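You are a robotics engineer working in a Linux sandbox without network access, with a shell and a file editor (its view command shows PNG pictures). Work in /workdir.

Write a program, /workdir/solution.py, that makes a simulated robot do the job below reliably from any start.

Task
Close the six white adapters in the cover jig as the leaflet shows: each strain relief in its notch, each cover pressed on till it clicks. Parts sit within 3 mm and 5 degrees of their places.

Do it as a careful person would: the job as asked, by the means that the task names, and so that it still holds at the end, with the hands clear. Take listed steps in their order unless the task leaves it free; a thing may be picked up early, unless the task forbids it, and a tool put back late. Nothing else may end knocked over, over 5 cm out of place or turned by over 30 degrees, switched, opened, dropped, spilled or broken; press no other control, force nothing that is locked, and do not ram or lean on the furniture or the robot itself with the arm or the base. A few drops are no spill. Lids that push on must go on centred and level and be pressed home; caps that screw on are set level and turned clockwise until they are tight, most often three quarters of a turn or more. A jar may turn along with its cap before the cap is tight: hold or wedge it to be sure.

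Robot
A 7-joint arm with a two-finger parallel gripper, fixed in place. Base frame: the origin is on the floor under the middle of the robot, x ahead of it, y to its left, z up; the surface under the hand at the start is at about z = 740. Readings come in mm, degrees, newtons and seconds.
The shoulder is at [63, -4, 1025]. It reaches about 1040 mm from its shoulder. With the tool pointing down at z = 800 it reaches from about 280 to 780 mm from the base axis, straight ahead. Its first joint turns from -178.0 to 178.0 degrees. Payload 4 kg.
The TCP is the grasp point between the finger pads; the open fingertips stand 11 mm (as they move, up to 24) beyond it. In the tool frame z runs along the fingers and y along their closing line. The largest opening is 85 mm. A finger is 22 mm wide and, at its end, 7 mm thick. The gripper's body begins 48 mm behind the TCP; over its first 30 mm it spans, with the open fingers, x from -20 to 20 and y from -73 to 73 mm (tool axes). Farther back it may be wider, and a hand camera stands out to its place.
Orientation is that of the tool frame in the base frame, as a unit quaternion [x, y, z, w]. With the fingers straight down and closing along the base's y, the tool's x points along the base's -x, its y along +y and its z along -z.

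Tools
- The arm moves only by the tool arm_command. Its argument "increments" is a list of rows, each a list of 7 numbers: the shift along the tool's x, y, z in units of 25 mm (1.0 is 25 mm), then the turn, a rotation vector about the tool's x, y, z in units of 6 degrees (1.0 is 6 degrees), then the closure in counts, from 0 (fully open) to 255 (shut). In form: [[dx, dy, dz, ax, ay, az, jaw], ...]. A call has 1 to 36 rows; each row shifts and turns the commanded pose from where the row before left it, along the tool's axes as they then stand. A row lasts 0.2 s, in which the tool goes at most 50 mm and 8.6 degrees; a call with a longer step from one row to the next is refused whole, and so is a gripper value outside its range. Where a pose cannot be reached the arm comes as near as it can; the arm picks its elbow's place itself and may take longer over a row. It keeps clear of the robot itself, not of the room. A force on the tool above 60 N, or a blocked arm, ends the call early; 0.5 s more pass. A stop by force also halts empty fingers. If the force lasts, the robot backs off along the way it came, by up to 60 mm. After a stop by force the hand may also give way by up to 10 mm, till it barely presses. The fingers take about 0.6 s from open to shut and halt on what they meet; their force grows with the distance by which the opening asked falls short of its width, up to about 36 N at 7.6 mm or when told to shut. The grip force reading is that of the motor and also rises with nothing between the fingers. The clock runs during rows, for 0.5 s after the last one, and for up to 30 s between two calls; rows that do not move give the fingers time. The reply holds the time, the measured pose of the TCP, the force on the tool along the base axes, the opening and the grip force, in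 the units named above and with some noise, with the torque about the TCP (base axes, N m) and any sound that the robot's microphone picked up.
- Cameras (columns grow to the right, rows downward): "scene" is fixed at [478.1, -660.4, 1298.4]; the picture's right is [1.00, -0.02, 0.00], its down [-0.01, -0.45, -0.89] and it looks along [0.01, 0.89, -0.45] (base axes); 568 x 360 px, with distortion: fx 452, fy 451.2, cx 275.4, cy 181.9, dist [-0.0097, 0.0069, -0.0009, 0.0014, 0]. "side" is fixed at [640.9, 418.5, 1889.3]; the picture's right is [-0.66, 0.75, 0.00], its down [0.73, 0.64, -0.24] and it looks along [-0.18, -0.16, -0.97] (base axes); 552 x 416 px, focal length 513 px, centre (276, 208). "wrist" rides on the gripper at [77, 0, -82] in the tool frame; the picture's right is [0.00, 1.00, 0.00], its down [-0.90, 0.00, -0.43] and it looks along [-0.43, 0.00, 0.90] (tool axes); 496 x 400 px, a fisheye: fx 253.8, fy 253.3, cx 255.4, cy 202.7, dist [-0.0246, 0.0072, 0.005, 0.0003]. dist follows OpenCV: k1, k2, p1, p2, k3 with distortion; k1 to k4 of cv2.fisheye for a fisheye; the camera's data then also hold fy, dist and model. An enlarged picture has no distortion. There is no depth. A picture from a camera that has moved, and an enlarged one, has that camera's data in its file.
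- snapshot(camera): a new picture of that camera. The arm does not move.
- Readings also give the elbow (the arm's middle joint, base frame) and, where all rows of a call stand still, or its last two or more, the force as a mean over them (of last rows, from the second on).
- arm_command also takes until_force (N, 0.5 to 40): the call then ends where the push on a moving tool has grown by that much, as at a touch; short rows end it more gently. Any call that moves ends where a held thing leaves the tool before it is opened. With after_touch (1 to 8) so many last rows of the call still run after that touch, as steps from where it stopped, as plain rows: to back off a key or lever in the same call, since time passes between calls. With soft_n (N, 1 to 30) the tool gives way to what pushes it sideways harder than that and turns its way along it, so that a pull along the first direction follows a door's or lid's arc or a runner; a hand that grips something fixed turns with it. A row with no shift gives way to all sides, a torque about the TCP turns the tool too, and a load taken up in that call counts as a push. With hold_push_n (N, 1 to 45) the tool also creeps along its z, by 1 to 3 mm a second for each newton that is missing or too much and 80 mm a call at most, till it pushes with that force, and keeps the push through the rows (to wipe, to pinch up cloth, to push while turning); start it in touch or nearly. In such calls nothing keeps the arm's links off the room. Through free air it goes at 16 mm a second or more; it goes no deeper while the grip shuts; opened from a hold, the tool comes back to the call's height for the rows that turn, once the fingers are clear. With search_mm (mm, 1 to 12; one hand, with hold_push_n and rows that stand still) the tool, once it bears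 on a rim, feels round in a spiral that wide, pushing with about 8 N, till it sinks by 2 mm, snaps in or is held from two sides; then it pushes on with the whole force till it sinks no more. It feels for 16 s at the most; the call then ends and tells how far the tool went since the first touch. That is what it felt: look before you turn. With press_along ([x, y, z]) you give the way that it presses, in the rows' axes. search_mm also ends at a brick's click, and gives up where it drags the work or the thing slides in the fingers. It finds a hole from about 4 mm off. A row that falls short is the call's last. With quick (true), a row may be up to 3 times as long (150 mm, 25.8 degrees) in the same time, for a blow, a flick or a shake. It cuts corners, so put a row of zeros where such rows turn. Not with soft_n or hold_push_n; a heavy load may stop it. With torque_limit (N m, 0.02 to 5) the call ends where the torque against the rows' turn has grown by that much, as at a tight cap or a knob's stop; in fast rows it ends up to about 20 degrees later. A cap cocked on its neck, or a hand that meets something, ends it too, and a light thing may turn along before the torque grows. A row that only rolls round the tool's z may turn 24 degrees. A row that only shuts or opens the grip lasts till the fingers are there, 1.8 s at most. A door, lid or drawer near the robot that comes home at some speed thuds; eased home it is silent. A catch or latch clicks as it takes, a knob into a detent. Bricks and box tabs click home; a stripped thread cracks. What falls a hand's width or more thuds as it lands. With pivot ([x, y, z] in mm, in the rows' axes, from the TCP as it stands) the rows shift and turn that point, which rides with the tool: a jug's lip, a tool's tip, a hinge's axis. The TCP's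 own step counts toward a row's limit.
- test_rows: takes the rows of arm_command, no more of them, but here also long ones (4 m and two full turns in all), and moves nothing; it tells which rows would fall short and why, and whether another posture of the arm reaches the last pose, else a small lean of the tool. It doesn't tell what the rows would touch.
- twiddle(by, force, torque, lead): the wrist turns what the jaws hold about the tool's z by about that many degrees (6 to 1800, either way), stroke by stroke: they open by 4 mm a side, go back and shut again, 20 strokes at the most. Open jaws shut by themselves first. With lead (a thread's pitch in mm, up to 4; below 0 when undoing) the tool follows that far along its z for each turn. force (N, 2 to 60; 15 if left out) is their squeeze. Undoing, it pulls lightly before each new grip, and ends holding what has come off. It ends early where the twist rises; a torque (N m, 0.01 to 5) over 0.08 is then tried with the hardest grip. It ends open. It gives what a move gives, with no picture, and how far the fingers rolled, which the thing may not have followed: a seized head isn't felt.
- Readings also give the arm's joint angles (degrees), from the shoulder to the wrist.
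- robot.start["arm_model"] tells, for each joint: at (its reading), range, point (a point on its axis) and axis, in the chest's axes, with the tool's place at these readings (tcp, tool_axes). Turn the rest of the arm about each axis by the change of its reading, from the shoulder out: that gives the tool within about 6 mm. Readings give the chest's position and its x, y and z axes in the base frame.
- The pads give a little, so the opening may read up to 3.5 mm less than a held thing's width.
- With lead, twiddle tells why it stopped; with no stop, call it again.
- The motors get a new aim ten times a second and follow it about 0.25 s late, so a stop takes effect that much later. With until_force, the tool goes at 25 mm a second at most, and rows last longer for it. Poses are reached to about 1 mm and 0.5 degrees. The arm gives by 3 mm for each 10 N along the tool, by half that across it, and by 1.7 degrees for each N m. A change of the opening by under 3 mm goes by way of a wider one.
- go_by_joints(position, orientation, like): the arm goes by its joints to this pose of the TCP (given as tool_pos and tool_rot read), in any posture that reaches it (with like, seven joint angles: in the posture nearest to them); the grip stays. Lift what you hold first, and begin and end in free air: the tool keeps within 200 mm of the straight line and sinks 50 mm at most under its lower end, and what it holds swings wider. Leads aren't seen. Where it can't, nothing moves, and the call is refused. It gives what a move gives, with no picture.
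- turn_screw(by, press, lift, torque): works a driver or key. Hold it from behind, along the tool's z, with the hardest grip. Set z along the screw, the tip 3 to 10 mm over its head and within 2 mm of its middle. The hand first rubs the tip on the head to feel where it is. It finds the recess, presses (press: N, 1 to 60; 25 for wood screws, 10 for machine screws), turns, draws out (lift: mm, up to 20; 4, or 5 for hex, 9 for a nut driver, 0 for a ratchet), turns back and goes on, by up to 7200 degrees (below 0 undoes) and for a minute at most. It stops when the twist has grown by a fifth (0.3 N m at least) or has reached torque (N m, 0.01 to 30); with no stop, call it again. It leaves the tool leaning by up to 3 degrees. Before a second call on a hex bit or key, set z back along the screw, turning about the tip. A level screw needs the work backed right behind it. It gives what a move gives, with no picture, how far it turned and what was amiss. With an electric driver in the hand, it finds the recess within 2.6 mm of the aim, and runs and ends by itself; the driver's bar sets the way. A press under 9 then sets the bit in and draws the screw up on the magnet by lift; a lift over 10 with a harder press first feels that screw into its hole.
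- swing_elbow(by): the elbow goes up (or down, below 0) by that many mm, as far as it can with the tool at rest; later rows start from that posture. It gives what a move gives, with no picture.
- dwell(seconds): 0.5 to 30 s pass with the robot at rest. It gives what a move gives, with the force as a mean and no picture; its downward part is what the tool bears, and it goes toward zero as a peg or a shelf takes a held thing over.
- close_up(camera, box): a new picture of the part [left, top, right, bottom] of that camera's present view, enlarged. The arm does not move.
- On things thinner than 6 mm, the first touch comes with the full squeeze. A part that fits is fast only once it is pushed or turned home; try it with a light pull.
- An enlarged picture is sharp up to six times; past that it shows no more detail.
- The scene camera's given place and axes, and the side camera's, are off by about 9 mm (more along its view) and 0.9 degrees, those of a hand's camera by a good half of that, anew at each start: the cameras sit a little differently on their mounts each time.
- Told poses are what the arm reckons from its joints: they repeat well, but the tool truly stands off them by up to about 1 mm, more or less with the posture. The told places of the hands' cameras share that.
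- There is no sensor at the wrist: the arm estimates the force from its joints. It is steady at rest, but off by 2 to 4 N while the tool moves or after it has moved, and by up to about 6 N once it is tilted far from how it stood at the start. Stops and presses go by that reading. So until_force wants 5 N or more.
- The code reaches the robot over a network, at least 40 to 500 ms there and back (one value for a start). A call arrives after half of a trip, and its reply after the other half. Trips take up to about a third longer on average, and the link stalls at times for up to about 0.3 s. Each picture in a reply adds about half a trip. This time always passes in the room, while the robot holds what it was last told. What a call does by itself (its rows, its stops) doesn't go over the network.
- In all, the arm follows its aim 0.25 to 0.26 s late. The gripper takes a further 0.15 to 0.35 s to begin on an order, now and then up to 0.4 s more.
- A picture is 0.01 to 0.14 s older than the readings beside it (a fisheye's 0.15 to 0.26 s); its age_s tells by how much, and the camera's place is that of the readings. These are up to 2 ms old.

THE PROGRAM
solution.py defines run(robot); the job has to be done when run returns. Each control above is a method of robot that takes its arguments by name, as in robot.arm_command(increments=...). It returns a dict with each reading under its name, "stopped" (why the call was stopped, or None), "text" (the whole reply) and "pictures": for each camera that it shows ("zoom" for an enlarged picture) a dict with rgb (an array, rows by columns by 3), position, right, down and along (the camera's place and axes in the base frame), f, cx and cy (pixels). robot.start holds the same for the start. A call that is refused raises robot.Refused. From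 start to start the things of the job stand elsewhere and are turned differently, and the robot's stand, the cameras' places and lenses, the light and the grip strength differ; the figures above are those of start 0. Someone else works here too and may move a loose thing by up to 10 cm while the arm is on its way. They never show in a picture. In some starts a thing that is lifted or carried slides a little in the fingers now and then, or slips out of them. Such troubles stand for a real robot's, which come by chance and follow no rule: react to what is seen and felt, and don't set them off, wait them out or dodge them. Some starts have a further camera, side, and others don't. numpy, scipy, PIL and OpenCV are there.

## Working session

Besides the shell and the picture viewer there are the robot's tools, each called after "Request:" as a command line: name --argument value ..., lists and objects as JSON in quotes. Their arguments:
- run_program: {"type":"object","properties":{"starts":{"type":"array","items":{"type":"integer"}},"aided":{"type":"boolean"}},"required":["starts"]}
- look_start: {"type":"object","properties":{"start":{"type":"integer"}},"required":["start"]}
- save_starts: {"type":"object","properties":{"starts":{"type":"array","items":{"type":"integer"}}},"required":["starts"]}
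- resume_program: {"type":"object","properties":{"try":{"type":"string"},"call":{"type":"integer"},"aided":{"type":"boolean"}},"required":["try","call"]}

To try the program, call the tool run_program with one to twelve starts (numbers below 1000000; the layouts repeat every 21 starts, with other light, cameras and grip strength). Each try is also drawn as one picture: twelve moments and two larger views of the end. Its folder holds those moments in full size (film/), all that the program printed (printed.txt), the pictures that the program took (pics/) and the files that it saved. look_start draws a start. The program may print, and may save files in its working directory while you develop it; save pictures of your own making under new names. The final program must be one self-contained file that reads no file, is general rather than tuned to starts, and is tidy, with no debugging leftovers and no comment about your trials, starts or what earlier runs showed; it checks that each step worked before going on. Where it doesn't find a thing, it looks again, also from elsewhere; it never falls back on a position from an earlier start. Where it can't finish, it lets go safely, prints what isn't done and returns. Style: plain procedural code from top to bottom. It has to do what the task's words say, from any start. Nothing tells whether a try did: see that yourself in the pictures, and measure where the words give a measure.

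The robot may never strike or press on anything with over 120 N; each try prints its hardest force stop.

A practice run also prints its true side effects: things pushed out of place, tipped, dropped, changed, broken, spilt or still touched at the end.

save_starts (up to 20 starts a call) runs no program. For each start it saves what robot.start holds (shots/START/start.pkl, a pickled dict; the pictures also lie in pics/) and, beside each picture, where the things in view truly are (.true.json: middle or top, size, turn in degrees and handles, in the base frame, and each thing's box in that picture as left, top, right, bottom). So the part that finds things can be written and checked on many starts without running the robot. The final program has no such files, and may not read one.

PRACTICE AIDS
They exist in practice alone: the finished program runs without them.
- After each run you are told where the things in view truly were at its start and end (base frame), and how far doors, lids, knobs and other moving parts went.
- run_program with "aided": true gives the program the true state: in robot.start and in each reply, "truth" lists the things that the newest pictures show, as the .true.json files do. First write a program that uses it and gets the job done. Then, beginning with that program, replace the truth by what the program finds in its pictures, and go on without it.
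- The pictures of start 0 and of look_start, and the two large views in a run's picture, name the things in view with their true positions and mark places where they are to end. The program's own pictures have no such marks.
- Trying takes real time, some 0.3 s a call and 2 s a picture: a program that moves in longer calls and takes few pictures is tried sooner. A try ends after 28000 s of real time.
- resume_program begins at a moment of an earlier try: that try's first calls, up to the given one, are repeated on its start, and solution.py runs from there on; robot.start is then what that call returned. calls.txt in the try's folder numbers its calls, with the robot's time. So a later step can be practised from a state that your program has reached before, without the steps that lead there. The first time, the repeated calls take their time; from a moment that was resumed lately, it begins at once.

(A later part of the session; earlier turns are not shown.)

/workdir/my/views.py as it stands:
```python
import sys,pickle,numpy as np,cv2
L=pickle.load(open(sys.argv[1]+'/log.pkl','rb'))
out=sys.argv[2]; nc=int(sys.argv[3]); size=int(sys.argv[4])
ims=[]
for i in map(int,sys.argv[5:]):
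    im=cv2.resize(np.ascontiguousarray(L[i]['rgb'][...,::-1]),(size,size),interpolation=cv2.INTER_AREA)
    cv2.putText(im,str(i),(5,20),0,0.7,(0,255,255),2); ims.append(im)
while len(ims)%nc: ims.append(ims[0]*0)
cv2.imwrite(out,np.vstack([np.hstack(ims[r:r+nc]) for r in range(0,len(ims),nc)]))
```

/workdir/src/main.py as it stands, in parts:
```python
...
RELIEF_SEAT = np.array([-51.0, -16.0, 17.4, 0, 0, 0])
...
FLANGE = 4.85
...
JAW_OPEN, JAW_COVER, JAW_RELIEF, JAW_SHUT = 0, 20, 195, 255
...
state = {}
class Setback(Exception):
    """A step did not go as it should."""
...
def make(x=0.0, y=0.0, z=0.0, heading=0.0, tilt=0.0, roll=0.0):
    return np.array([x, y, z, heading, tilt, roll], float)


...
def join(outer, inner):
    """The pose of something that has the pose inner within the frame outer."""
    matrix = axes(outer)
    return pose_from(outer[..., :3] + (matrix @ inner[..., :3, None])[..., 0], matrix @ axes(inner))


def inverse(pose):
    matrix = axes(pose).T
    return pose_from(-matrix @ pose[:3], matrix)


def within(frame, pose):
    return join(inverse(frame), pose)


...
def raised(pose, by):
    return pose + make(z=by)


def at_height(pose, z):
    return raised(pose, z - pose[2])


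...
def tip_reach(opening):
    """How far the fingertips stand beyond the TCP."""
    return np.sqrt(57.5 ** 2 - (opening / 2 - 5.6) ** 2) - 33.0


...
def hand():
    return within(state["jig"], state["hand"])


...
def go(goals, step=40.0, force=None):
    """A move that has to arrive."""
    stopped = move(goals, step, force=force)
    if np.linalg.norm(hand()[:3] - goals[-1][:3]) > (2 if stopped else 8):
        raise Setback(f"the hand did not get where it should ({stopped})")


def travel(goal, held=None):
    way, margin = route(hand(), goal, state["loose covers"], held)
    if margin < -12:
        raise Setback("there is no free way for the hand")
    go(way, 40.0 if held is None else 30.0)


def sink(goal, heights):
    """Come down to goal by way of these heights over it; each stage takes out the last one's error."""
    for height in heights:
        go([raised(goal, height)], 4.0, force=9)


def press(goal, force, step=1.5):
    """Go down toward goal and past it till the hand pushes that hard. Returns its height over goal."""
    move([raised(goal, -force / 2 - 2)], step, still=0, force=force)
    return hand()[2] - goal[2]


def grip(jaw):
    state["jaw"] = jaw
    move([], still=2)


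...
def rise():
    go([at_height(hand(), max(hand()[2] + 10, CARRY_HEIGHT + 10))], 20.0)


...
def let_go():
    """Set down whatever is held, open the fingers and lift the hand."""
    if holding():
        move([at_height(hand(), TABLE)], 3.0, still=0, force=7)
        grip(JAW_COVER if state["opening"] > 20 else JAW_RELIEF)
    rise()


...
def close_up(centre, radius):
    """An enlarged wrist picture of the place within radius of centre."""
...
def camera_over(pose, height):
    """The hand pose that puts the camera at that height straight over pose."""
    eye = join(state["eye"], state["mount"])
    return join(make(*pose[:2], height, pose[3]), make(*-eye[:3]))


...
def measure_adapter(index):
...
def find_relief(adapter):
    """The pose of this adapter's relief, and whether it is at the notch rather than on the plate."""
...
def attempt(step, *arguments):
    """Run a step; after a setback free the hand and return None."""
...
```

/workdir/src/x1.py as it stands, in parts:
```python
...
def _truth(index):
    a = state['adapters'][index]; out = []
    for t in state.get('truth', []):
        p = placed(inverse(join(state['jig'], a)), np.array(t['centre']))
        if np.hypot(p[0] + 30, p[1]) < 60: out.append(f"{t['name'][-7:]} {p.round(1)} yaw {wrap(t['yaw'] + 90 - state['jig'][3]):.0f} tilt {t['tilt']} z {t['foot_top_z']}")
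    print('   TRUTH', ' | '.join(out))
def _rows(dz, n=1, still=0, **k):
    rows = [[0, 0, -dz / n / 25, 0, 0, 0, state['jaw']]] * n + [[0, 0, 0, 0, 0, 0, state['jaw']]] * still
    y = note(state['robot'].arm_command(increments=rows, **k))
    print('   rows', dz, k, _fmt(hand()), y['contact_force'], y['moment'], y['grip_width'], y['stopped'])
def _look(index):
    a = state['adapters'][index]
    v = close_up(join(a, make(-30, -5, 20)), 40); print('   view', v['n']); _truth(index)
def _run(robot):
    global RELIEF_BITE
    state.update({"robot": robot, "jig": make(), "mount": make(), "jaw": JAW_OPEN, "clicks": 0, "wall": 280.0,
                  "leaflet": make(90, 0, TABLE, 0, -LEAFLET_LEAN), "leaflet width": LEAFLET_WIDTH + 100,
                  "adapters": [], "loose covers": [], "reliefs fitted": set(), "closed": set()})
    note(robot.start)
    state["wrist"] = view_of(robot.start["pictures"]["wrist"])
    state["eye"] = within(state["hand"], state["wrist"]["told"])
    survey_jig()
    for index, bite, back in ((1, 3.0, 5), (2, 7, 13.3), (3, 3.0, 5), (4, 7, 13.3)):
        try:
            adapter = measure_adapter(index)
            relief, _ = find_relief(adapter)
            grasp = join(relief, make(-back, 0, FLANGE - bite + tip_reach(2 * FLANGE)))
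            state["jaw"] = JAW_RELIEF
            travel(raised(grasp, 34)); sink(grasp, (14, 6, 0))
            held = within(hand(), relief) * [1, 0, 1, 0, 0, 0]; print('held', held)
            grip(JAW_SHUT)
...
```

Request:
run_program --starts '[1]' --aided true

```text
start 1: the program ran to its end; ended at 263 s after 162 calls; force stops 1, the hardest at 80 N; side effects: none; picture: runs/019_start1/film.png
truly, at the start (base frame, mm): open white adapter middle [260.0, 535.0, 764.0], turned -45.0 degrees; open white adapter middle [320.0, 474.0, 764.0], turned -45.0 degrees; open white adapter middle [381.0, 414.0, 764.0], turned -45.0 degrees; open white adapter middle [442.0, 353.0, 764.0], turned -45.0 degrees; open white adapter middle [503.0, 292.0, 764.0], turned -45.0 degrees; open white adapter middle [564.0, 231.0, 764.0], turned -45.0 degrees; white strain relief middle [212.0, 472.0, 753.0], turned -57.0 degrees; white strain relief middle [276.0, 407.0, 753.0], turned -35.0 degrees; white strain relief middle [334.0, 350.0, 753.0], turned -53.0 degrees; white strain relief middle [399.0, 285.0, 753.0], turned -31.0 degrees; white strain relief middle [455.0, 228.0, 753.0], turned -55.0 degrees; white strain relief middle [520.0, 164.0, 753.0], turned -36.0 degrees; white adapter cover middle [52.0, 554.0, 749.0], turned 23.0 degrees; white adapter cover middle [151.0, 629.0, 749.0], turned 41.0 degrees; white adapter cover middle [266.0, 717.0, 749.0], turned -177.0 degrees; white adapter cover middle [608.0, 117.0, 749.0], turned -55.0 degrees
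truly, at the end (base frame, mm): open white adapter middle [260.0, 535.0, 764.0], turned -45.0 degrees; open white adapter middle [321.0, 475.0, 764.0], turned -45.0 degrees; open white adapter middle [381.0, 414.0, 764.0], turned -45.0 degrees; open white adapter middle [442.0, 352.0, 764.0], turned -45.0 degrees; open white adapter middle [503.0, 292.0, 764.0], turned -45.0 degrees; open white adapter middle [564.0, 231.0, 764.0], turned -45.0 degrees; white strain relief middle [212.0, 472.0, 753.0], turned -57.0 degrees; white strain relief middle [292.0, 423.0, 768.0], turned -41.0 degrees; white strain relief middle [352.0, 362.0, 765.0], turned -45.0 degrees; white strain relief middle [389.0, 327.0, 765.0], turned -41.0 degrees; white strain relief middle [455.0, 228.0, 753.0], turned -55.0 degrees; white strain relief middle [520.0, 164.0, 753.0], turned -36.0 degrees; white adapter cover middle [52.0, 554.0, 749.0], turned 23.0 degrees; white adapter cover middle [151.0, 629.0, 749.0], turned 41.0 degrees; white adapter cover middle [266.0, 717.0, 749.0], turned -177.0 degrees; white adapter cover middle [608.0, 117.0, 749.0], turned -55.0 degrees
, [-55.78 -59.59 17.4 -0.09 -0 0], 3.5, 16, -10, 15) -> (0, [-65.78 -59.58 17.4 -0.09 -0 0])
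match_relief (view54, [-73.78 -59.57 4.85 -0.09 0 0], 42, 180, -6, 24) -> (0.627, [-125.7 -48.51 4.85 178.91 -0 0])
   move3 f=None at [-192.58 -52.89 78.57 -0.01 0.17 -0.19] err [0.69 -0.23 -0.54 0.07 0.17 -0.19] F [1.9, 0.3, 0.1] w 0.0 j [42, 24, 3, 125, -2, 30, 8] 
match_relief (view55, [-55.78 -59.59 17.4 -0.09 -0 0], 3.5, 16, -10, 15) -> (0, [-65.78 -59.58 17.4 -0.09 -0 0])
match_relief (view55, [-73.78 -59.57 4.85 -0.09 0 0], 42, 180, -6, 24) -> (0.704, [-51.77 -52.99 4.85 -86.09 -0 0])
Setback a strain relief was not found
   move1 f=None at [-192.8 -53.1 88.77 -0.01 0.27 -0.24] err [-0.21 -0.21 0.2 0 0.11 -0.04] F [1.4, 0.5, -2.2] w 0.0 j [42, 23, 3, 125, -2, 32, 8] 
   move3 f=None at [-83.84 -108.56 83.97 0.09 -0.11 0.04] err [0.08 0.5 -0.14 0.09 -0.11 0.04] F [0.9, 0.4, 1.2] w 0.0 j [36, 34, 3, 103, -2, 43, 13] 
fit_adapter  -> ([-4.82 -129.79 -0.27 -0.1 0 0], [], 0.0124)
measure_adapter (4) -> [-4.82 -129.79 -0.27 -0.1 0 0]
   move3 f=None at [-157.7 -138.55 79.17 0.09 -0.11 0.04] err [0.64 0.25 0.06 0.19 -0.11 0.04] F [0.6, 0.0, 0.9] w 0.0 j [29, 29, 2, 116, -2, 36, 19] 
match_relief (view57, [-55.84 -145.71 17.13 -0.1 -0 0], 3.5, 16, -10, 15) -> (0, [-65.84 -145.69 17.13 -0.1 -0 0])
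match_relief (view57, [-73.84 -145.68 4.58 -0.1 0 0], 28, 180, -6, 24) -> (0.97, [-76.33 -142.63 4.58 -9.6 -0 0])
   move3 f=None at [-89.6 -140.95 61.07 -9.91 0.07 -0.14] err [-0.16 -0.54 0.14 -0.32 0.07 -0.14] F [-0.1, 0.7, 0.2] w 0.0 j [33, 37, 5, 104, -4, 39, 9] 
   move1 f=9 at [-89.81 -140.31 40.87 -9.41 -0.03 -0.11] err [-0.37 0.1 -0.06 0.19 -0.03 -0.11] F [0.9, -0.5, 1.1] w 0.0 j [33, 39, 4, 105, -4, 36, 10] 
   move1 f=9 at [-89.6 -140.81 32.17 -9.88 0.07 -0.14] err [-0.16 -0.4 -0.76 -0.28 0.07 -0.14] F [0.9, -0.7, 2.4] w 0.0 j [33, 40, 4, 105, -5, 35, 10] 
   move1 f=9 at [-89.46 -140.1 27.47 -9.41 0.25 0.4] err [-0.02 0.31 0.54 0.19 0.25 0.4] F [0.7, -0.7, 1.3] w 0.0 j [32, 40, 4, 106, -5, 34, 10] 
held [ 13.27  -0.   -22.94  -0.    -0.    -0.  ]
   move0 f=None at [-89.46 -140.1 27.47 -9.3 0.25 0.4] err  F [0.6, -0.3, 1.1] w 0.0 j [32, 40, 4, 106, -5, 34, 10] 
Setback missed
   move1 f=None at [-89.25 -140.17 84.37 -9.41 0.25 0.4] err [0.21 -0.07 0.37 -0.11 -0 0] F [1.1, 0.2, -1.8] w 0.0 j [32, 34, 4, 103, -4, 43, 10] 
jig [415.17 387.07 747.93 44.94 -0 0] leaflet [111 -14 -8 3 -20 0] wall 280.0 mount [6.43 -3.56 -11.12 0.43 -0.04 -0.12] real 296 cpu 6 pics 58
```

```bash
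cd /workdir; d=$(ls -d runs/*/ | tail -1); n=$(grep -n 'measure_adapter (1)' $d/printed.txt | head -1 | cut -d: -f1); sed -n "$n,\$p" $d/printed.txt | grep -v 'match_rel\|move3\|move1 f=9\|fit_adapter' | sed 's/ j \[.*//' | cut -c1-230
```

```text
measure_adapter (1) -> [-4.86 128.4 -0.05 -0.1 0 0]
held [  4.45  -0.   -26.38   0.    -0.     0.  ]
   move0 f=None at [-81.33 112.56 31.07 9.73 0.15 -0.21] err  F [0.4, -0.1, 0.9] w 9.6
   move2 f=None at [-60.96 112.44 63.77 0.35 0.21 -0.09] err [-0.63 -0.06 0.04 0.45 0.21 -0.09] F [-0.4, 1.0, -1.0] w 9.6
   view 16
   TRUTH adapter [-1.1  0.4 16.1] yaw 0 tilt 0 z [748.0, 780.0] |  relief [-58.3 -16.1  38.1] yaw 1 tilt 0 z [781.0, 791.0]
   move1 f=5 at [-60.19 112.79 47.07 -0.16 -0.17 0.19] err [0.15 0.29 7.84 -0.06 -0.17 0.19] F [0.7, 1.0, 0.0] w 9.6
press ([-60.33 112.5 43.73 -0.1 -0 0], 5, 0.7) -> 3.34
   view 17
   TRUTH adapter [ 0.3  0.4 16.1] yaw 0 tilt 0 z [748.0, 780.0] |  relief [-57.6 -15.4  21.1] yaw 0 tilt 0 z [764.0, 774.0]
   rows 4 {} [-59.83 112.72 51.37 -0.16 -0.17 0.19] [0.4, 1.3, -0.9] [-0.34, 0.18, 0.04] 9.6 None
   view 18
   TRUTH adapter [ 0.3  0.4 16.1] yaw 0 tilt 0 z [748.0, 780.0] |  relief [-57.6 -15.4  25.1] yaw 0 tilt 0 z [768.0, 778.0]
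   rows -4 {} [-59.69 112.58 47.57 -0.16 -0.17 0.19] [1.1, 1.1, 0.4] [-0.15, 0.22, -0.1] 9.6 None
   rows -2.7906976744186047 {} [-59.48 112.79 44.77 -0.16 -0.17 0.19] [0.8, 0.4, 1.9] [-0.11, 0.17, -0.04] 9.6 None
   view 19
   TRUTH adapter [ 0.3  0.4 16.1] yaw 0 tilt 0 z [748.0, 780.0] |  relief [-57.6 -15.4  19.1] yaw 0 tilt 0 z [762.0, 771.0]
   rows 2.7906976744186047 {} [-60.12 113.01 47.07 -0.16 -0.17 0.19] [0.6, 0.6, -1.0] [-0.13, 0.16, 0.01] 9.6 None
   rows 4 {} [-59.83 112.86 50.77 -0.16 -0.17 0.19] [1.2, 0.6, -1.1] [-0.19, 0.11, -0.18] 9.6 None
   view 20
   TRUTH adapter [ 0.3  0.4 16.1] yaw 0 tilt 0 z [748.0, 780.0] |  relief [-57.6 -15.4  25.1] yaw 0 tilt 0 z [768.0, 778.0]
   rows -4 {} [-59.69 112.72 46.87 -0.16 -0.17 0.19] [1.4, 0.9, 1.0] [-0.07, 0.26, -0.05] 9.6 None
   rows -5.5813953488372094 {} [-59.34 112.37 43.77 -0.16 -0.17 0.19] [0.2, -0.8, 6.8] [-0.13, 0.09, 0.04] 9.6 None
   view 21
   TRUTH adapter [ 0.3  0.4 16.1] yaw 0 tilt 0 z [748.0, 781.0] |  relief [-56.9 -16.1  17.1] yaw 0 tilt 0 z [761.0, 770.0]
   rows 5.5813953488372094 {} [-59.41 112.58 46.77 -0.16 -0.17 0.19] [-0.1, 0.4, -0.8] [0.06, 0.2, -0.14] 9.6 None
   rows 4 {} [-59.9 112.65 50.97 -0.16 -0.17 0.19] [-0.3, 1.0, -1.0] [-0.12, -0.05, -0.01] 9.6 None
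   view 22
   TRUTH adapter [ 0.3  0.4 16.1] yaw 0 tilt 0 z [748.0, 780.0] |  relief [-57.6 -15.4  24.1] yaw 0 tilt 1 z [767.0, 777.0]
   rows -4 {} [-59.76 112.37 46.77 -0.16 -0.17 0.19] [-0.1, 0.3, 0.9] [0.03, 0.03, -0.03] 9.6 None
   rows -10.232558139534884 {} [-59.27 112.87 43.47 -0.16 0.24 0.27] [-1.2, -2.2, 13.2] [0.02, 0.01, 0.09] 9.6 None
   view 23
   TRUTH adapter [ 0.3  0.4 16.1] yaw 0 tilt 0 z [748.0, 781.0] |  relief [-56.2 -15.4  17.1] yaw 0 tilt 2 z [760.0, 770.0]
   rows 10.232558139534884 {} [-59.9 113.08 46.67 -0.16 -0.17 0.19] [0.3, 0.2, -0.7] [-0.04, 0.11, -0.01] 9.6 None
   rows 4 {} [-59.55 112.72 50.57 -0.16 -0.17 0.19] [-0.2, 0.4, -1.3] [-0.19, 0.1, -0.07] 9.6 None
   view 24
   TRUTH adapter [ 0.3  0.4 16.1] yaw 0 tilt 0 z [748.0, 780.0] |  relief [-57.6 -15.4  24.1] yaw 0 tilt 3 z [767.0, 778.0]
   rows -4 {} [-59.55 112.86 46.77 -0.16 -0.17 0.19] [-0.1, 0.3, 0.7] [-0.12, 0.06, -0.05] 9.6 None
   move0 f=None at [-59.48 112.79 46.27 -0.16 -0.17 0.19] err  F [-0.3, 0.4, 0.8] w 20.1
   view 25
   TRUTH adapter [ 0.3  0.4 16.1] yaw 0 tilt 0 z [748.0, 780.0] |  relief [-56.9 -16.1  20.1] yaw 4 tilt 6 z [762.0, 774.0]
   move1 f=None at [-59.98 113.01 84.27 -0.16 -0.17 0.19] err [-0.5 0.21 0.27 0 0 0] F [0.3, 0.5, -1.3] w 20.1
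(array([-54.16, 112.17,  17.35,   3.4 ,  -0.  ,   0.  ]), True)
   TRUTH adapter [ 0.3  0.4 16.1] yaw 0 tilt 0 z [748.0, 780.0] |  relief [-56.9 -16.1  20.1] yaw 4 tilt 6 z [762.0, 774.0]
measure_adapter (2) -> [-4.95 42.61 0.03 -0.07 0 0]
held [ 13.82  -0.   -21.86   0.     0.     0.  ]
   move0 f=None at [-90.22 31.44 26.77 -7.74 -0.15 -0.07] err  F [0.8, 0.2, 0.7] w 9.6
   move2 f=None at [-69.35 26.87 59.47 -0.01 -0.19 -0.17] err [0.43 0.18 0.18 0.06 -0.19 -0.17] F [1.4, 0.5, 1.2] w 9.6
   view 29
   TRUTH adapter [-0.2  0.6 16. ] yaw 0 tilt 0 z [748.0, 780.0] |  relief [-58.2 -15.1  38. ] yaw 0 tilt 0 z [781.0, 790.0]
   move1 f=5 at [-68.79 26.59 39.57 -0.01 -0.04 -0.11] err [1 -0.1 4.78 0.06 -0.04 -0.11] F [0.7, 0.6, 2.0] w 9.6
press ([-69.78 26.69 39.28 -0.07 -0 0], 5, 0.7) -> 0.285
   view 30
   TRUTH adapter [-0.2  0.6 16. ] yaw 0 tilt 0 z [748.0, 780.0] |  relief [-57.5 -15.8  17. ] yaw 0 tilt 0 z [761.0, 770.0]
   rows 4 {} [-69.07 26.45 43.57 -0.01 -0.04 -0.11] [0.2, 0.2, -0.2] [0.11, -0.05, 0.01] 9.6 None
   view 31
   TRUTH adapter [-0.9 -0.1 16. ] yaw 0 tilt 0 z [748.0, 780.0] |  relief [-57.5 -15.8  22. ] yaw 0 tilt 0 z [765.0, 774.0]
   rows -4 {} [-68.93 26.59 39.77 -0.01 -0.04 -0.11] [0.1, 0.5, 2.8] [0.06, 0.11, -0.05] 9.6 None
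   rows -2.7906976744186047 {} [-69.14 26.66 39.07 -0.01 0.06 -0.15] [-0.6, -0.9, 8.0] [0.1, 0.02, 0.02] 9.6 None
   view 32
   TRUTH adapter [-0.2  0.6 16. ] yaw 0 tilt 0 z [748.0, 781.0] |  relief [-57.5 -15.8  17. ] yaw 0 tilt 1 z [760.0, 770.0]
   rows 2.7906976744186047 {} [-69.07 26.59 39.37 -0.01 -0.04 -0.11] [0.3, 0.3, 1.9] [0.1, 0.03, 0.04] 9.6 None
   rows 4 {} [-69.14 26.66 43.67 -0.01 -0.04 -0.11] [0.7, 0.9, -0.7] [-0.12, 0.03, -0.04] 9.6 None
   view 33
   TRUTH adapter [-0.9 -0.1 16. ] yaw 0 tilt 0 z [748.0, 780.0] |  relief [-57.5 -15.8  22. ] yaw 0 tilt 0 z [765.0, 774.0]
   rows -4 {} [-69 26.66 39.57 -0.01 -0.04 -0.11] [0.8, 1.4, 1.5] [-0.16, 0.03, 0.07] 9.6 None
   rows -5.5813953488372094 {} [-69 26.8 39.07 -0.01 0.21 -0.09] [-0.8, -1.0, 11.3] [-0.06, 0.05, 0.07] 9.6 None
   view 34
   TRUTH adapter [-0.2  0.6 16. ] yaw 0 tilt 0 z [748.0, 781.0] |  relief [-57.5 -15.8  17. ] yaw 0 tilt 1 z [760.0, 770.0]
   rows 5.5813953488372094 {} [-68.86 26.8 39.37 -0.01 -0.04 -0.11] [0.6, 1.0, 2.3] [-0.18, 0.07, 0.13] 9.6 None
   rows 4 {} [-69 26.8 43.47 -0.01 -0.04 -0.11] [0.6, 1.1, -0.4] [-0.12, 0.11, -0.13] 9.6 None
   view 35
   TRUTH adapter [-0.9 -0.1 16. ] yaw 0 tilt 0 z [748.0, 780.0] |  relief [-57.5 -15.8  21. ] yaw 0 tilt 0 z [765.0, 774.0]
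   rows -4 {} [-69.07 26.45 39.67 -0.01 -0.04 -0.11] [1.0, 0.8, 1.5] [-0.14, 0.24, 0.01] 9.6 None
   rows -10.232558139534884 {} [-69.07 26.59 38.67 -0.01 0.47 -0.07] [-2.6, -3.9, 21.2] [0.05, 0.12, -0.04] 9.6 None
   view 36
   TRUTH adapter [-0.2  0.6 16. ] yaw 0 tilt 0 z [748.0, 781.0] |  relief [-57.5 -15.8  17. ] yaw 0 tilt 1 z [760.0, 770.0]
   rows 10.232558139534884 {} [-68.72 26.8 39.47 -0.01 -0.04 -0.11] [0.8, -0.2, 1.9] [0.05, 0.22, 0.04] 9.6 None
   rows 4 {} [-68.79 26.59 43.17 -0.01 -0.04 -0.11] [1.1, 0.5, -0.7] [0.01, 0.05, -0.11] 9.6 None
   view 37
   TRUTH adapter [-0.2  0.6 16. ] yaw 0 tilt 0 z [748.0, 780.0] |  relief [-57.5 -15.8  21. ] yaw 0 tilt 0 z [764.0, 774.0]
   rows -4 {} [-68.43 26.52 39.67 -0.01 -0.04 -0.11] [1.7, 0.5, 1.9] [-0.01, 0.22, 0.01] 9.6 None
   move0 f=None at [-69 26.66 38.67 -0.01 -0.04 -0.11] err  F [1.5, 0.3, 1.4] w 19.5
   view 38
   TRUTH adapter [-0.2  0.6 16. ] yaw 0 tilt 0 z [748.0, 780.0] |  relief [-57.5 -15.8  17. ] yaw 0 tilt 8 z [758.0, 771.0]
   move1 f=None at [-68.86 26.38 84.57 -0.01 -0.04 -0.11] err [0.14 -0.28 0.57 0 0 0] F [0.6, 0.6, -0.6] w 19.5
(array([-54.89,  25.85,  17.43,  -1.07,  -0.  ,   0.  ]), True)
   TRUTH adapter [-0.2  0.6 16. ] yaw 0 tilt 0 z [748.0, 780.0] |  relief [-57.5 -15.8  17. ] yaw 0 tilt 8 z [758.0, 771.0]
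measure_adapter (3) -> [-4.76 -43.67 -0 -0.09 0 0]
held [  5.32   0.   -26.41   0.     0.     0.  ]
   move0 f=None at [-81.56 -61.82 31.37 13.89 -0.06 -0.1] err  F [-0.1, 1.5, 0.5] w 9.6
   move2 f=None at [-60.84 -58.89 62.97 0.09 -0 -0] err [0.25 0.69 -0.84 0.18 -0 0] F [-0.4, 0.1, 0.1] w 9.6
   view 42
   TRUTH adapter [-0.3  0.6 16.1] yaw 0 tilt 0 z [748.0, 780.0] |  relief [-58.3 -15.1  36.1] yaw 0 tilt 1 z [780.0, 789.0]
   move1 f=5 at [-61.48 -59.53 44.07 0.24 -0.04 -0.11] err [-0.38 0.05 4.76 0.33 -0.04 -0.11] F [0.7, 0.9, 1.6] w 9.6
press ([-61.1 -59.58 43.81 -0.09 -0 0], 5, 0.7) -> 0.256
   view 43
   TRUTH adapter [-0.3  0.6 16.1] yaw 0 tilt 0 z [748.0, 780.0] |  relief [-59.  -15.8  17.1] yaw 0 tilt 1 z [761.0, 770.0]
   rows 4 {} [-60.91 -58.96 48.17 0.09 -0.04 -0.11] [1.0, 0.7, -1.2] [-0.07, 0.14, 0.04] 9.6 None
   view 44
   TRUTH adapter [-0.3  0.6 16.1] yaw 0 tilt 0 z [748.0, 780.0] |  relief [-58.3 -15.1  21.1] yaw 0 tilt 1 z [764.0, 774.0]
   rows -4 {} [-61.06 -59.25 44.57 0.24 -0.04 -0.11] [0.4, 0.8, 2.2] [-0.11, 0.21, 0.03] 9.6 None
   rows -2.7906976744186047 {} [-60.63 -59.25 43.87 0.09 0.11 -0.04] [-0.7, 0.1, 6.9] [-0.16, 0.08, 0.06] 9.6 None
   view 45
   TRUTH adapter [-0.3  0.6 16.1] yaw 0 tilt 0 z [748.0, 781.0] |  relief [-57.5 -15.8  17.1] yaw 0 tilt 1 z [760.0, 770.0]
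   rows 2.7906976744186047 {} [-60.63 -59.25 44.07 0.09 -0.04 -0.11] [0.4, 1.0, 1.0] [-0.15, 0.17, 0.04] 9.6 None
   rows 4 {} [-60.63 -59.39 47.67 0.09 -0.04 -0.11] [0.4, 1.4, -1.6] [-0.21, 0.02, 0.0] 9.6 None
   view 46
   TRUTH adapter [-0.3  0.6 16.1] yaw 0 tilt 0 z [748.0, 780.0] |  relief [-57.5 -15.8  21.1] yaw 0 tilt 1 z [764.0, 774.0]
   rows -4 {} [-60.77 -59.67 45.57 0.09 -0.04 -0.11] [0.0, 1.0, 2.3] [-0.16, -0.02, 0.05] 9.6 None
   rows -5.5813953488372094 {} [-60.35 -59.39 43.77 0.09 0.32 -0.13] [-0.7, 0.0, 11.6] [-0.31, -0.03, 0.02] 9.6 None
   view 47
   TRUTH adapter [-0.3  0.6 16.1] yaw 0 tilt 0 z [748.0, 781.0] |  relief [-57.5 -15.8  17.1] yaw 0 tilt 1 z [760.0, 770.0]
   rows 5.5813953488372094 {} [-61.06 -58.68 43.97 0.09 -0.04 -0.11] [0.4, 1.6, 0.8] [-0.21, 0.13, 0.07] 9.6 None
   rows 4 {} [-60.56 -59.46 47.77 0.09 -0.04 -0.11] [-0.7, 1.1, 0.1] [-0.22, -0.12, -0.12] 9.6 None
   view 48
   TRUTH adapter [-0.3  0.6 16.1] yaw 0 tilt 0 z [748.0, 780.0] |  relief [-57.5 -15.8  21.1] yaw 0 tilt 0 z [764.0, 774.0]
   rows -4 {} [-60.84 -59.03 44.17 0.09 -0.15 -0.06] [-0.8, 0.4, 2.6] [-0.01, 0.02, 0.03] 9.6 None
   rows -10.232558139534884 {} [-60.07 -58.96 43.67 0.09 0.19 0.17] [-3.5, -1.9, 20.1] [-0.06, 0.06, 0.08] 9.6 None
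   view 49
   TRUTH adapter [ 0.4  1.3 16.1] yaw 0 tilt 0 z [748.0, 781.0] |  relief [-56.8 -15.1  17.1] yaw 0 tilt 0 z [760.0, 770.0]
   rows 10.232558139534884 {} [-60.21 -59.25 44.17 0.09 -0.02 0.26] [0.2, 2.3, 2.5] [0.02, 0.13, -0.09] 9.6 None
   !! 138 ['stopped in row 2: the force on the tool passed its limit at 80 N (the readings are from after the stop); the commanded pose is now the measured one']
   rows 4 {} [-57.09 -65.32 57.27 1.94 -0.23 6.97] [-0.8, -1.4, -4.1] [0.09, 0.08, -0.04] 0.0 stopped in row 2: the force on the tool passed its limit at 80 N (the readings are from after the stop); the commanded pose is now the m
   view 50
   TRUTH adapter [-1.  -0.1 16.1] yaw 0 tilt 0 z [748.0, 780.0] |  relief [-56.9  16.   13.1] yaw -3 tilt 12 z [756.0, 767.0]
   rows -4 {} [-56.58 -73.31 52.07 1.33 -0.48 0.33] [0.2, 0.0, 1.3] [-0.12, 0.07, 0.02] 0.0 None
   move0 f=None at [-56.58 -73.31 52.17 1.33 -0.48 0.33] err  F [0.1, 0.3, 0.9] w 0.0
   view 51
   TRUTH adapter [-1.7  0.6 16.1] yaw -1 tilt 0 z [748.0, 780.0] |  relief [-56.9  20.3  15.1] yaw -1 tilt 50 z [756.0, 770.0]
   move1 f=None at [-57.01 -73.17 83.97 1.33 -0.48 0.33] err [-0.42 0.14 -0.03 0 0 0] F [0.9, 1.4, -0.8] w 0.0
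Setback a strain relief was not found
   move1 f=None at [-192.8 -53.1 88.77 -0.01 0.27 -0.24] err [-0.21 -0.21 0.2 0 0.11 -0.04] F [1.4, 0.5, -2.2] w 0.0
measure_adapter (4) -> [-4.82 -129.79 -0.27 -0.1 0 0]
held [ 13.27  -0.   -22.94  -0.    -0.    -0.  ]
   move0 f=None at [-89.46 -140.1 27.47 -9.3 0.25 0.4] err  F [0.6, -0.3, 1.1] w 0.0
Setback missed
   move1 f=None at [-89.25 -140.17 84.37 -9.41 0.25 0.4] err [0.21 -0.07 0.37 -0.11 -0 0] F [1.1, 0.2, -1.8] w 0.0
jig [415.17 387.07 747.93 44.94 -0 0] leaflet [111 -14 -8 3 -20 0] wall 280.0 mount [6.43 -3.56 -11.12 0.43 -0.04 -0.12] real 296 cpu 6 pics 58
```

```bash
cd /workdir; python3 - <<'E'
s=open('src/x1.py').read()
s=s[:s.index("    for index, bite, back in")]+'''    for index, force, unload in ((5, 15, True), (4, 15, False), (3, 0, True), (2, 28, True), (1, 7, True), (0, 15, True)):
        bite, back = 7, 13.3
        try:
            adapter = measure_adapter(index)
            relief, _ = find_relief(adapter)
            grasp = join(relief, make(-back, 0, FLANGE - bite + tip_reach(2 * FLANGE)))
            state["jaw"] = JAW_RELIEF
            travel(raised(grasp, 34)); sink(grasp, (14, 6, 0))
            held = within(hand(), relief) * [1, 0, 1, 0, 0, 0]; print('held', held, force, unload)
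            grip(JAW_SHUT)
            if state['opening'] < 5: raise Setback('missed')
            goal = join(join(adapter, RELIEF_SEAT), inverse(held))
            go([at_height(hand(), goal[2] + 20), raised(goal, 20)], 8.0)
            _look(index)
            sink(goal, (14, 9.5))
            press(goal, 6, 0.7)
            if force:
                d = force / 2.15 + max(0, hand()[2] - goal[2])
                _rows(-d, 5, 5); _look(index)
                if unload: _rows(force / 2.15, 2, 1)
            grip(JAW_RELIEF); _look(index)
            rise()
            print(find_relief(adapter)); _truth(index)
            state["reliefs fitted"].add(index)
        except Setback as e:
            print('Setback', e); let_go()
    cc = globals()['confirm_cover']
    def confirm(index, clicks):
        try: cc(index, clicks)
        finally:
            a = state['adapters'][index]
            travel(camera_over(join(a, make(-70, -16)), 170)); v = close_up(join(a, make(-60, -16, 17)), 20); print('   view', v['n']); _truth(index)
    globals()['confirm_cover'] = confirm
    for side in (-1, -1, -1, 1, 1):
        covers = attempt(survey, side)
        if covers: attempt(work_on_cover, covers, side)
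'''
open('src/x1.py','w').write(s)
E
cat src/main.py src/harness.py src/x1.py > solution.py
```

```text
(no output)
```

Request:
run_program --starts '[1]' --aided true

```text
start 1: the program ran to its end; ended at 495 s after 272 calls; force stops 0; side effects: none; picture: runs/020_start1/film.png
truly, at the start (base frame, mm): open white adapter middle [260.0, 535.0, 764.0], turned -45.0 degrees; open white adapter middle [320.0, 474.0, 764.0], turned -45.0 degrees; open white adapter middle [381.0, 414.0, 764.0], turned -45.0 degrees; open white adapter middle [442.0, 353.0, 764.0], turned -45.0 degrees; open white adapter middle [503.0, 292.0, 764.0], turned -45.0 degrees; open white adapter middle [564.0, 231.0, 764.0], turned -45.0 degrees; white strain relief middle [212.0, 472.0, 753.0], turned -57.0 degrees; white strain relief middle [276.0, 407.0, 753.0], turned -35.0 degrees; white strain relief middle [334.0, 350.0, 753.0], turned -53.0 degrees; white strain relief middle [399.0, 285.0, 753.0], turned -31.0 degrees; white strain relief middle [455.0, 228.0, 753.0], turned -55.0 degrees; white strain relief middle [520.0, 164.0, 753.0], turned -36.0 degrees; white adapter cover middle [52.0, 554.0, 749.0], turned 23.0 degrees; white adapter cover middle [151.0, 629.0, 749.0], turned 41.0 degrees; white adapter cover middle [266.0, 717.0, 749.0], turned -177.0 degrees; white adapter cover middle [608.0, 117.0, 749.0], turned -55.0 degrees
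truly, at the end (base frame, mm): open white adapter middle [260.0, 536.0, 764.0], turned -45.0 degrees; open white adapter middle [320.0, 474.0, 764.0], turned -45.0 degrees; open white adapter middle [380.0, 413.0, 764.0], turned -45.0 degrees; open white adapter middle [442.0, 353.0, 764.0], turned -44.0 degrees; open white adapter middle [503.0, 292.0, 764.0], turned -46.0 degrees; open white adapter middle [564.0, 231.0, 764.0], turned -45.0 degrees; white strain relief middle [230.0, 484.0, 766.0], turned -49.0 degrees; white strain relief middle [291.0, 422.0, 766.0], turned -42.0 degrees; white strain relief middle [351.0, 361.0, 765.0], turned -45.0 degrees; white strain relief middle [413.0, 301.0, 768.0], turned -46.0 degrees; white strain relief middle [474.0, 240.0, 769.0], turned -50.0 degrees; white strain relief middle [535.0, 180.0, 766.0], turned -45.0 degrees; white adapter cover middle [260.0, 536.0, 776.0], turned -45.0 degrees; white adapter cover middle [151.0, 629.0, 749.0], turned 41.0 degrees; white adapter cover middle [266.0, 717.0, 749.0], turned -177.0 degrees; white adapter cover middle [503.0, 292.0, 777.0], turned -44.0 degrees
 j [89, 42, -7, 102, 7, 37, 12] 
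   move1 f=9 at [-217.69 327.46 16.91 66.6 0.38 -0.16] err [-0.06 -0.1 0.02 -0.02 0.38 -0.16] F [1.4, 1.3, 1.4] w 78.9 j [90, 43, -6, 103, 8, 34, 11] 
   move0 f=None at [-217.62 327.39 17.21 66.6 0.38 -0.16] err  F [1.4, 1.3, 1.6] w 57.9 j [90, 43, -6, 102, 8, 34, 11] 
pick_cover ([-218.2 328.13 11.71 66.69 0 0], [0 0 5.02 0 -0 0]) -> [0.08 0 -5.04 0.02 -0.38 0]
== put_cover_on ([0.08 0 -5.04 0.02 -0.38 0], 0) t=470.4 call 260
   move3 f=None at [-4.01 213.62 74.31 0.03 0.32 -0.13] err [0.65 0.25 -0.35 0.15 -0.07 -0.13] F [1.7, 0.2, -0.9] w 57.9 j [75, 48, 10, 77, -9, 56, -18] 
measure_cover ([-3.9 213.61 69.26 0.04 -0.07 -0.13], 8, 0, (0, -5)) -> [-3.52 213.45 69.09 -0.14 0.01 0]
   move1 f=9 at [-5.84 213.76 66.91 0.03 0.42 -0.18] err [-0.81 0.22 0.08 -0.04 0.11 -0.04] F [0.9, 0.7, 0.9] w 57.9 j [75, 48, 10, 78, -9, 55, -18] 
   move1 f=9 at [-4.5 213.12 59.51 0.03 0.32 -0.13] err [0.53 -0.41 -0.32 -0.04 0.01 0] F [0.6, 1.4, 0.7] w 57.9 j [75, 49, 10, 78, -9, 54, -18] 
   !! 265 ['heard: snap']
   move1 f=8 at [-5.07 213.83 43.61 0.03 0.32 -0.13] err [-0.04 0.29 6.78 -0.04 0.01 0] F [0.0, 0.3, 0.5] w 57.9 j [75, 50, 10, 78, -9, 52, -18] STOP
press ([-5.03 213.54 42.83 0.07 0.31 -0.14], 8) -> 0.781
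   move1 f=22 at [-4.71 213.76 43.61 0.03 0.32 -0.13] err [0.32 0.22 13.78 -0.04 0.01 0] F [0.0, -0.5, 0.9] w 57.9 j [75, 50, 9, 78, -9, 52, -18] STOP
press ([-5.03 213.54 42.83 0.07 0.31 -0.14], 22, 1) -> 0.781
   move0 f=None at [-4.71 213.76 43.61 0.03 0.32 -0.13] err  F [-0.1, 0.3, -0.1] w 78.9 j [75, 50, 9, 78, -9, 52, -18] 
   move1 f=None at [-4.08 213.41 84.01 0.03 0.32 -0.13] err [0.64 -0.35 0.01 0 0 0] F [0.3, -0.2, -1.4] w 78.9 j [75, 47, 10, 76, -8, 57, -19] 
== confirm_cover (0, 3) t=489.4 call 268
   move3 f=None at [-53.93 220.69 94.01 0.03 -0.02 0.26] err [0.17 0.26 -0.35 0.13 -0.02 0.26] F [1.7, 1.1, 0.1] w 78.9 j [78, 42, 9, 86, -8, 53, -21] 
measure_cover ([-4.54 213.36 37.61 -0.1 -0 0]) -> [-3.88 213.43 37.63 -0.17 0 0.97]
   move3 f=None at [-159.36 204.64 80.21 -0.18 -0.34 -0.23] err [-0.23 0.02 0.85 -0.08 -0.34 -0.23] F [-0.2, -0.2, 1.0] w 78.9 j [83, 33, 8, 107, -7, 41, -26] 
   view 91
   TRUTH adapter [ 0.1  1.  16.4] yaw 0 tilt 0 z [748.0, 780.0] |  relief [-57.8 -14.7  18.4] yaw -4 tilt 6 z [760.0, 772.0] | r cover [ 0.1  1.  28.4] yaw 0 tilt 0 z [766.0, 785.0]
jig [414.68 387.58 747.69 45 -0 0] leaflet [111 -14 -8 3 -20 0] wall 276.0 mount [6.67 -3.72 -10.92 0.38 0.05 -0.15] real 552 cpu 22 pics 92
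```

```bash
cd /workdir; d=$(ls -d runs/*/ | tail -1); n=$(grep -n 'measure_adapter (5)' $d/printed.txt | head -1 | cut -d: -f1); sed -n "$n,\$p" $d/printed.txt | grep -v 'match_rel\|move\|fit_adapter\|measure_cover\|survey\|pick_cover' | sed 's/ j \[.*//' | cut -c1-230
```

```text
measure_adapter (5) -> [-4.76 -216.32 -0.1 -0.16 0 0]
held [ 14.03   0.   -21.47   0.     0.    -0.  ] 15 True
   view 16
   TRUTH adapter [-0.4  0.  16.4] yaw 0 tilt 0 z [748.0, 780.0] |  relief [-58.3 -15.7  37.4] yaw 0 tilt 1 z [780.0, 790.0]
press ([-69.84 -232.13 38.77 -0.16 -0 0], 6, 0.7) -> 0.437
   rows -7.4132515713033005 {} [-69.48 -232.57 38.81 -0.08 0.51 0.04] [-3.7, -0.5, 13.9] [-0.05, 0.02, 0.01] 9.6 None
   view 17
   TRUTH adapter [-0.4  0.  16.4] yaw 0 tilt 0 z [748.0, 781.0] |  relief [-57.6 -16.4  17.4] yaw 0 tilt 1 z [760.0, 770.0]
   rows 6.976744186046512 {} [-69.48 -232.43 39.21 -0.08 0.19 0.17] [-0.5, 0.8, 3.2] [-0.12, 0.04, 0.02] 9.6 None
   view 18
   TRUTH adapter [ 0.3  0.7 16.4] yaw 0 tilt 0 z [748.0, 780.0] |  relief [-57.6 -15.   17.4] yaw -4 tilt 17 z [758.0, 772.0]
(array([ -54.98, -233.13,   17.3 ,   -7.16,   -0.  ,    0.  ]), True)
   TRUTH adapter [ 0.3  0.7 16.4] yaw 0 tilt 0 z [748.0, 780.0] |  relief [-57.6 -15.   17.4] yaw -5 tilt 16 z [758.0, 772.0]
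measure_adapter (4) -> [-4.72 -130.05 -0.09 -0.12 0 0]
held [ 13.26   0.   -22.04   0.     0.     0.  ] 15 False
   view 22
   TRUTH adapter [-0.4  0.  16.4] yaw 0 tilt 0 z [748.0, 780.0] |  relief [-58.4 -15.7  36.4] yaw -1 tilt 0 z [780.0, 789.0]
press ([-69.02 -145.92 39.35 -0.12 -0 0], 6, 0.7) -> 2.56
   rows -9.534857640018965 {} [-68.07 -146.16 39.31 0.03 0.47 -0.07] [-2.1, -0.9, 14.4] [-0.13, -0.07, 0.02] 9.6 None
   view 23
   TRUTH adapter [ 0.3  0.7 16.4] yaw 0 tilt 0 z [748.0, 781.0] |  relief [-57.7 -16.4  17.4] yaw 1 tilt 2 z [760.0, 770.0]
   view 24
   TRUTH adapter [ 0.3  0.7 16.4] yaw 0 tilt 0 z [748.0, 780.0] |  relief [-56.9 -17.1  20.4] yaw 1 tilt 4 z [763.0, 774.0]
(array([ -54.29, -147.67,   17.31,    0.38,   -0.  ,    0.  ]), True)
   TRUTH adapter [ 0.3  0.7 16.4] yaw 0 tilt 0 z [748.0, 780.0] |  relief [-56.9 -17.1  20.4] yaw 1 tilt 3 z [763.0, 773.0]
measure_adapter (3) -> [-4.8 -44.55 0.09 -0.12 0 0]
held [ 13.09   0.   -22.2    0.    -0.    -0.  ] 0 True
   view 28
   TRUTH adapter [-0.3  0.8 16.2] yaw 0 tilt 0 z [748.0, 780.0] |  relief [-58.3 -14.9  37.2] yaw 0 tilt 1 z [780.0, 790.0]
press ([-68.91 -60.42 39.7 -0.12 -0 0], 6, 0.7) -> 0.21
   view 29
   TRUTH adapter [-0.3  0.8 16.2] yaw 1 tilt 0 z [748.0, 780.0] |  relief [-56.9 -17.7  21.2] yaw 4 tilt 5 z [763.0, 775.0]
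(array([-54.6 , -61.55,  17.49,   4.38,  -0.  ,   0.  ]), True)
   TRUTH adapter [-0.3  0.8 16.2] yaw 1 tilt 0 z [748.0, 780.0] |  relief [-57.6 -17.   21.2] yaw 4 tilt 4 z [763.0, 774.0]
measure_adapter (2) -> [-4.93 41.36 -0.18 -0.12 0 0]
held [ 13.5    0.   -22.45  -0.     0.    -0.  ] 28 True
   view 33
   TRUTH adapter [-0.2  1.1 16.5] yaw 0 tilt 0 z [748.0, 780.0] |  relief [-58.2 -16.   37.5] yaw 0 tilt 1 z [780.0, 790.0]
press ([-69.47 25.5 39.67 -0.12 -0 0], 6, 0.7) -> 0.635
   rows -13.658166187699782 {} [-68.07 25.67 39.21 -0.18 0.83 -0.09] [-3.6, -3.9, 25.5] [0.02, -0.07, 0.04] 9.6 None
   view 34
   TRUTH adapter [-0.2  1.1 16.5] yaw 1 tilt 0 z [748.0, 781.0] |  relief [-56.7 -16.   17.5] yaw 0 tilt 1 z [760.0, 770.0]
   rows 13.023255813953488 {} [-69.2 25.53 39.91 -0.23 -0.09 -0.21] [0.0, 1.9, 1.5] [-0.14, 0.19, -0.04] 9.6 None
   view 35
   TRUTH adapter [-1.6  1.1 16.5] yaw 0 tilt 0 z [748.0, 780.0] |  relief [-58.9 -15.3  17.5] yaw 0 tilt 3 z [760.0, 771.0]
(array([-55.98,  26.06,  17.22,   0.38,  -0.  ,   0.  ]), True)
   TRUTH adapter [-1.6  1.1 16.5] yaw 0 tilt 0 z [748.0, 780.0] |  relief [-58.9 -15.3  17.5] yaw 0 tilt 3 z [760.0, 771.0]
measure_adapter (1) -> [-4.86 127.76 0 -0.13 0 0]
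held [ 14.14  -0.   -22.56   0.     0.    -0.  ] 7 True
   view 39
   TRUTH adapter [-1.   0.3 16.3] yaw 0 tilt 0 z [748.0, 780.0] |  relief [-58.2 -16.1  37.3] yaw 0 tilt 1 z [780.0, 790.0]
press ([-70.04 111.91 39.97 -0.13 -0 0], 6, 0.7) -> -0.562
   rows -3.255813953488372 {} [-69.48 112.22 39.31 0.03 0.42 -0.18] [-0.5, -1.9, 8.1] [-0.01, -0.13, 0.0] 9.6 None
   view 40
   TRUTH adapter [-1.   0.3 16.3] yaw 0 tilt 0 z [748.0, 781.0] |  relief [-57.5 -15.4  17.3] yaw 0 tilt 1 z [760.0, 770.0]
   rows 3.255813953488372 {} [-70.33 111.79 39.61 0.03 0.06 -0.15] [-0.2, -0.7, 1.3] [0.04, 0.04, -0.05] 9.6 None
   view 41
   TRUTH adapter [-1.   0.3 16.3] yaw 0 tilt 0 z [748.0, 780.0] |  relief [-58.2 -16.1  18.3] yaw 3 tilt 6 z [760.0, 772.0]
(array([-55.37, 111.45,  17.4 ,   2.87,  -0.  ,   0.  ]), True)
   TRUTH adapter [-1.   0.3 16.3] yaw 0 tilt 0 z [748.0, 780.0] |  relief [-58.2 -16.1  18.3] yaw 3 tilt 6 z [760.0, 772.0]
measure_adapter (0) -> [-4.54 213.36 -0.09 -0.1 0 0]
held [ 13.2  -0.  -21.5   0.    0.    0. ] 15 True
   view 45
   TRUTH adapter [-0.6  0.3 16.4] yaw 0 tilt 0 z [748.0, 780.0] |  relief [-58.6 -15.4  37.4] yaw 0 tilt 1 z [780.0, 790.0]
press ([-68.77 197.48 38.81 -0.1 -0 0], 6, 0.7) -> 0.397
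   rows -7.373982402803913 {} [-68.63 198.06 38.81 0.28 0.11 -0.04] [0.3, -2.6, 12.9] [0.04, 0.14, -0.04] 9.6 None
   view 46
   TRUTH adapter [-0.6  0.3 16.4] yaw 0 tilt 0 z [748.0, 781.0] |  relief [-58.6 -15.4  17.4] yaw 0 tilt 1 z [760.0, 770.0]
   rows 6.976744186046512 {} [-69.06 198.06 39.21 0.28 -0.19 -0.17] [2.5, 1.7, 2.3] [0.03, 0.12, -0.04] 9.6 None
   view 47
   TRUTH adapter [-1.3  1.  16.4] yaw 0 tilt 0 z [748.0, 780.0] |  relief [-58.6 -15.4  18.4] yaw -2 tilt 3 z [760.0, 771.0]
(array([-55.24, 197.28,  17.31,  -2.1 ,  -0.  ,   0.  ]), True)
   TRUTH adapter [-1.3  1.  16.4] yaw 0 tilt 0 z [748.0, 780.0] |  relief [-58.6 -15.4  18.4] yaw -2 tilt 3 z [760.0, 771.0]
== put_cover_on ([-0.45 0 -4.89 0.19 -0.23 -0], 5) t=286.0 call 165
press ([-3.97 -215.92 42.64 -0.3 0.31 -0.24], 8) -> 2.06
press ([-3.97 -215.92 42.64 -0.3 0.31 -0.24], 22, 1) -> 1.86
== confirm_cover (5, 0) t=304.9 call 173
   !! 177 ['heard: snap']
press ([-4.76 -216.32 61.83 -0.16 -0 0], 30) -> -0.024
press_cover (5) -> -0.024
   view 59
   TRUTH adapter [-0.4  0.  16.4] yaw 0 tilt 0 z [748.0, 780.0] |  relief [-56.9 -15.7  18.4] yaw 0 tilt 34 z [758.0, 774.0]
== put_cover_on ([0.09 0 -5.29 0.1 -0 0], 4) t=342.1 call 193
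   !! 198 ['heard: snap']
press ([-4.35 -129.66 43.37 -0.1 0.1 -0.35], 8) -> 0.836
   !! 199 ['heard: pop']
press ([-4.35 -129.66 43.37 -0.1 0.1 -0.35], 22, 1) -> 0.636
== confirm_cover (4, 1) t=360.4 call 201
   view 68
   TRUTH adapter [-0.4  0.  16.4] yaw -1 tilt 0 z [748.0, 780.0] |  relief [-57.7 -16.4  21.4] yaw -5 tilt 18 z [762.0, 775.0] | r cover [-0.4  0.  29.4] yaw 1 tilt 1 z [767.0, 787.0]
== put_cover_on ([-0.1 0 -5.15 0.03 -0.08 -0], 3) t=386.9 call 217
press ([-4.82 -43.93 43.6 -0.05 0.28 0.4], 8) -> 2.11
press ([-4.82 -43.93 43.6 -0.05 0.28 0.4], 22, 1) -> 1.61
== confirm_cover (3, 2) t=406.3 call 225
press ([-4.8 -44.55 62.02 -0.12 -0 0], 30) -> 0.586
   !! 230 ['heard: snap']
press_cover (3) -> 0.586
   view 76
   TRUTH adapter [-0.3  0.8 16.2] yaw 1 tilt 0 z [748.0, 780.0] |  relief [-57.6 -15.6  20.2] yaw -1 tilt 13 z [762.0, 774.0]
Setback: the fingers did not close squarely on a cover
== put_cover_on ([0.08 0 -5.04 0.02 -0.38 0], 0) t=470.4 call 260
   !! 265 ['heard: snap']
press ([-5.03 213.54 42.83 0.07 0.31 -0.14], 8) -> 0.781
press ([-5.03 213.54 42.83 0.07 0.31 -0.14], 22, 1) -> 0.781
== confirm_cover (0, 3) t=489.4 call 268
   view 91
   TRUTH adapter [ 0.1  1.  16.4] yaw 0 tilt 0 z [748.0, 780.0] |  relief [-57.8 -14.7  18.4] yaw -4 tilt 6 z [760.0, 772.0] | r cover [ 0.1  1.  28.4] yaw 0 tilt 0 z [766.0, 785.0]
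jig [414.68 387.58 747.69 45 -0 0] leaflet [111 -14 -8 3 -20 0] wall 276.0 mount [6.67 -3.72 -10.92 0.38 0.05 -0.15] real 552 cpu 22 pics 92
```

```bash
cd /workdir; python3 my/views.py runs/020_start1 my/a.png 6 330 16 22 28 33 39 45 18 24 29 35 41 47 19 25 30 36 42 48 59 68 76 91
```

```text
(no output)
```

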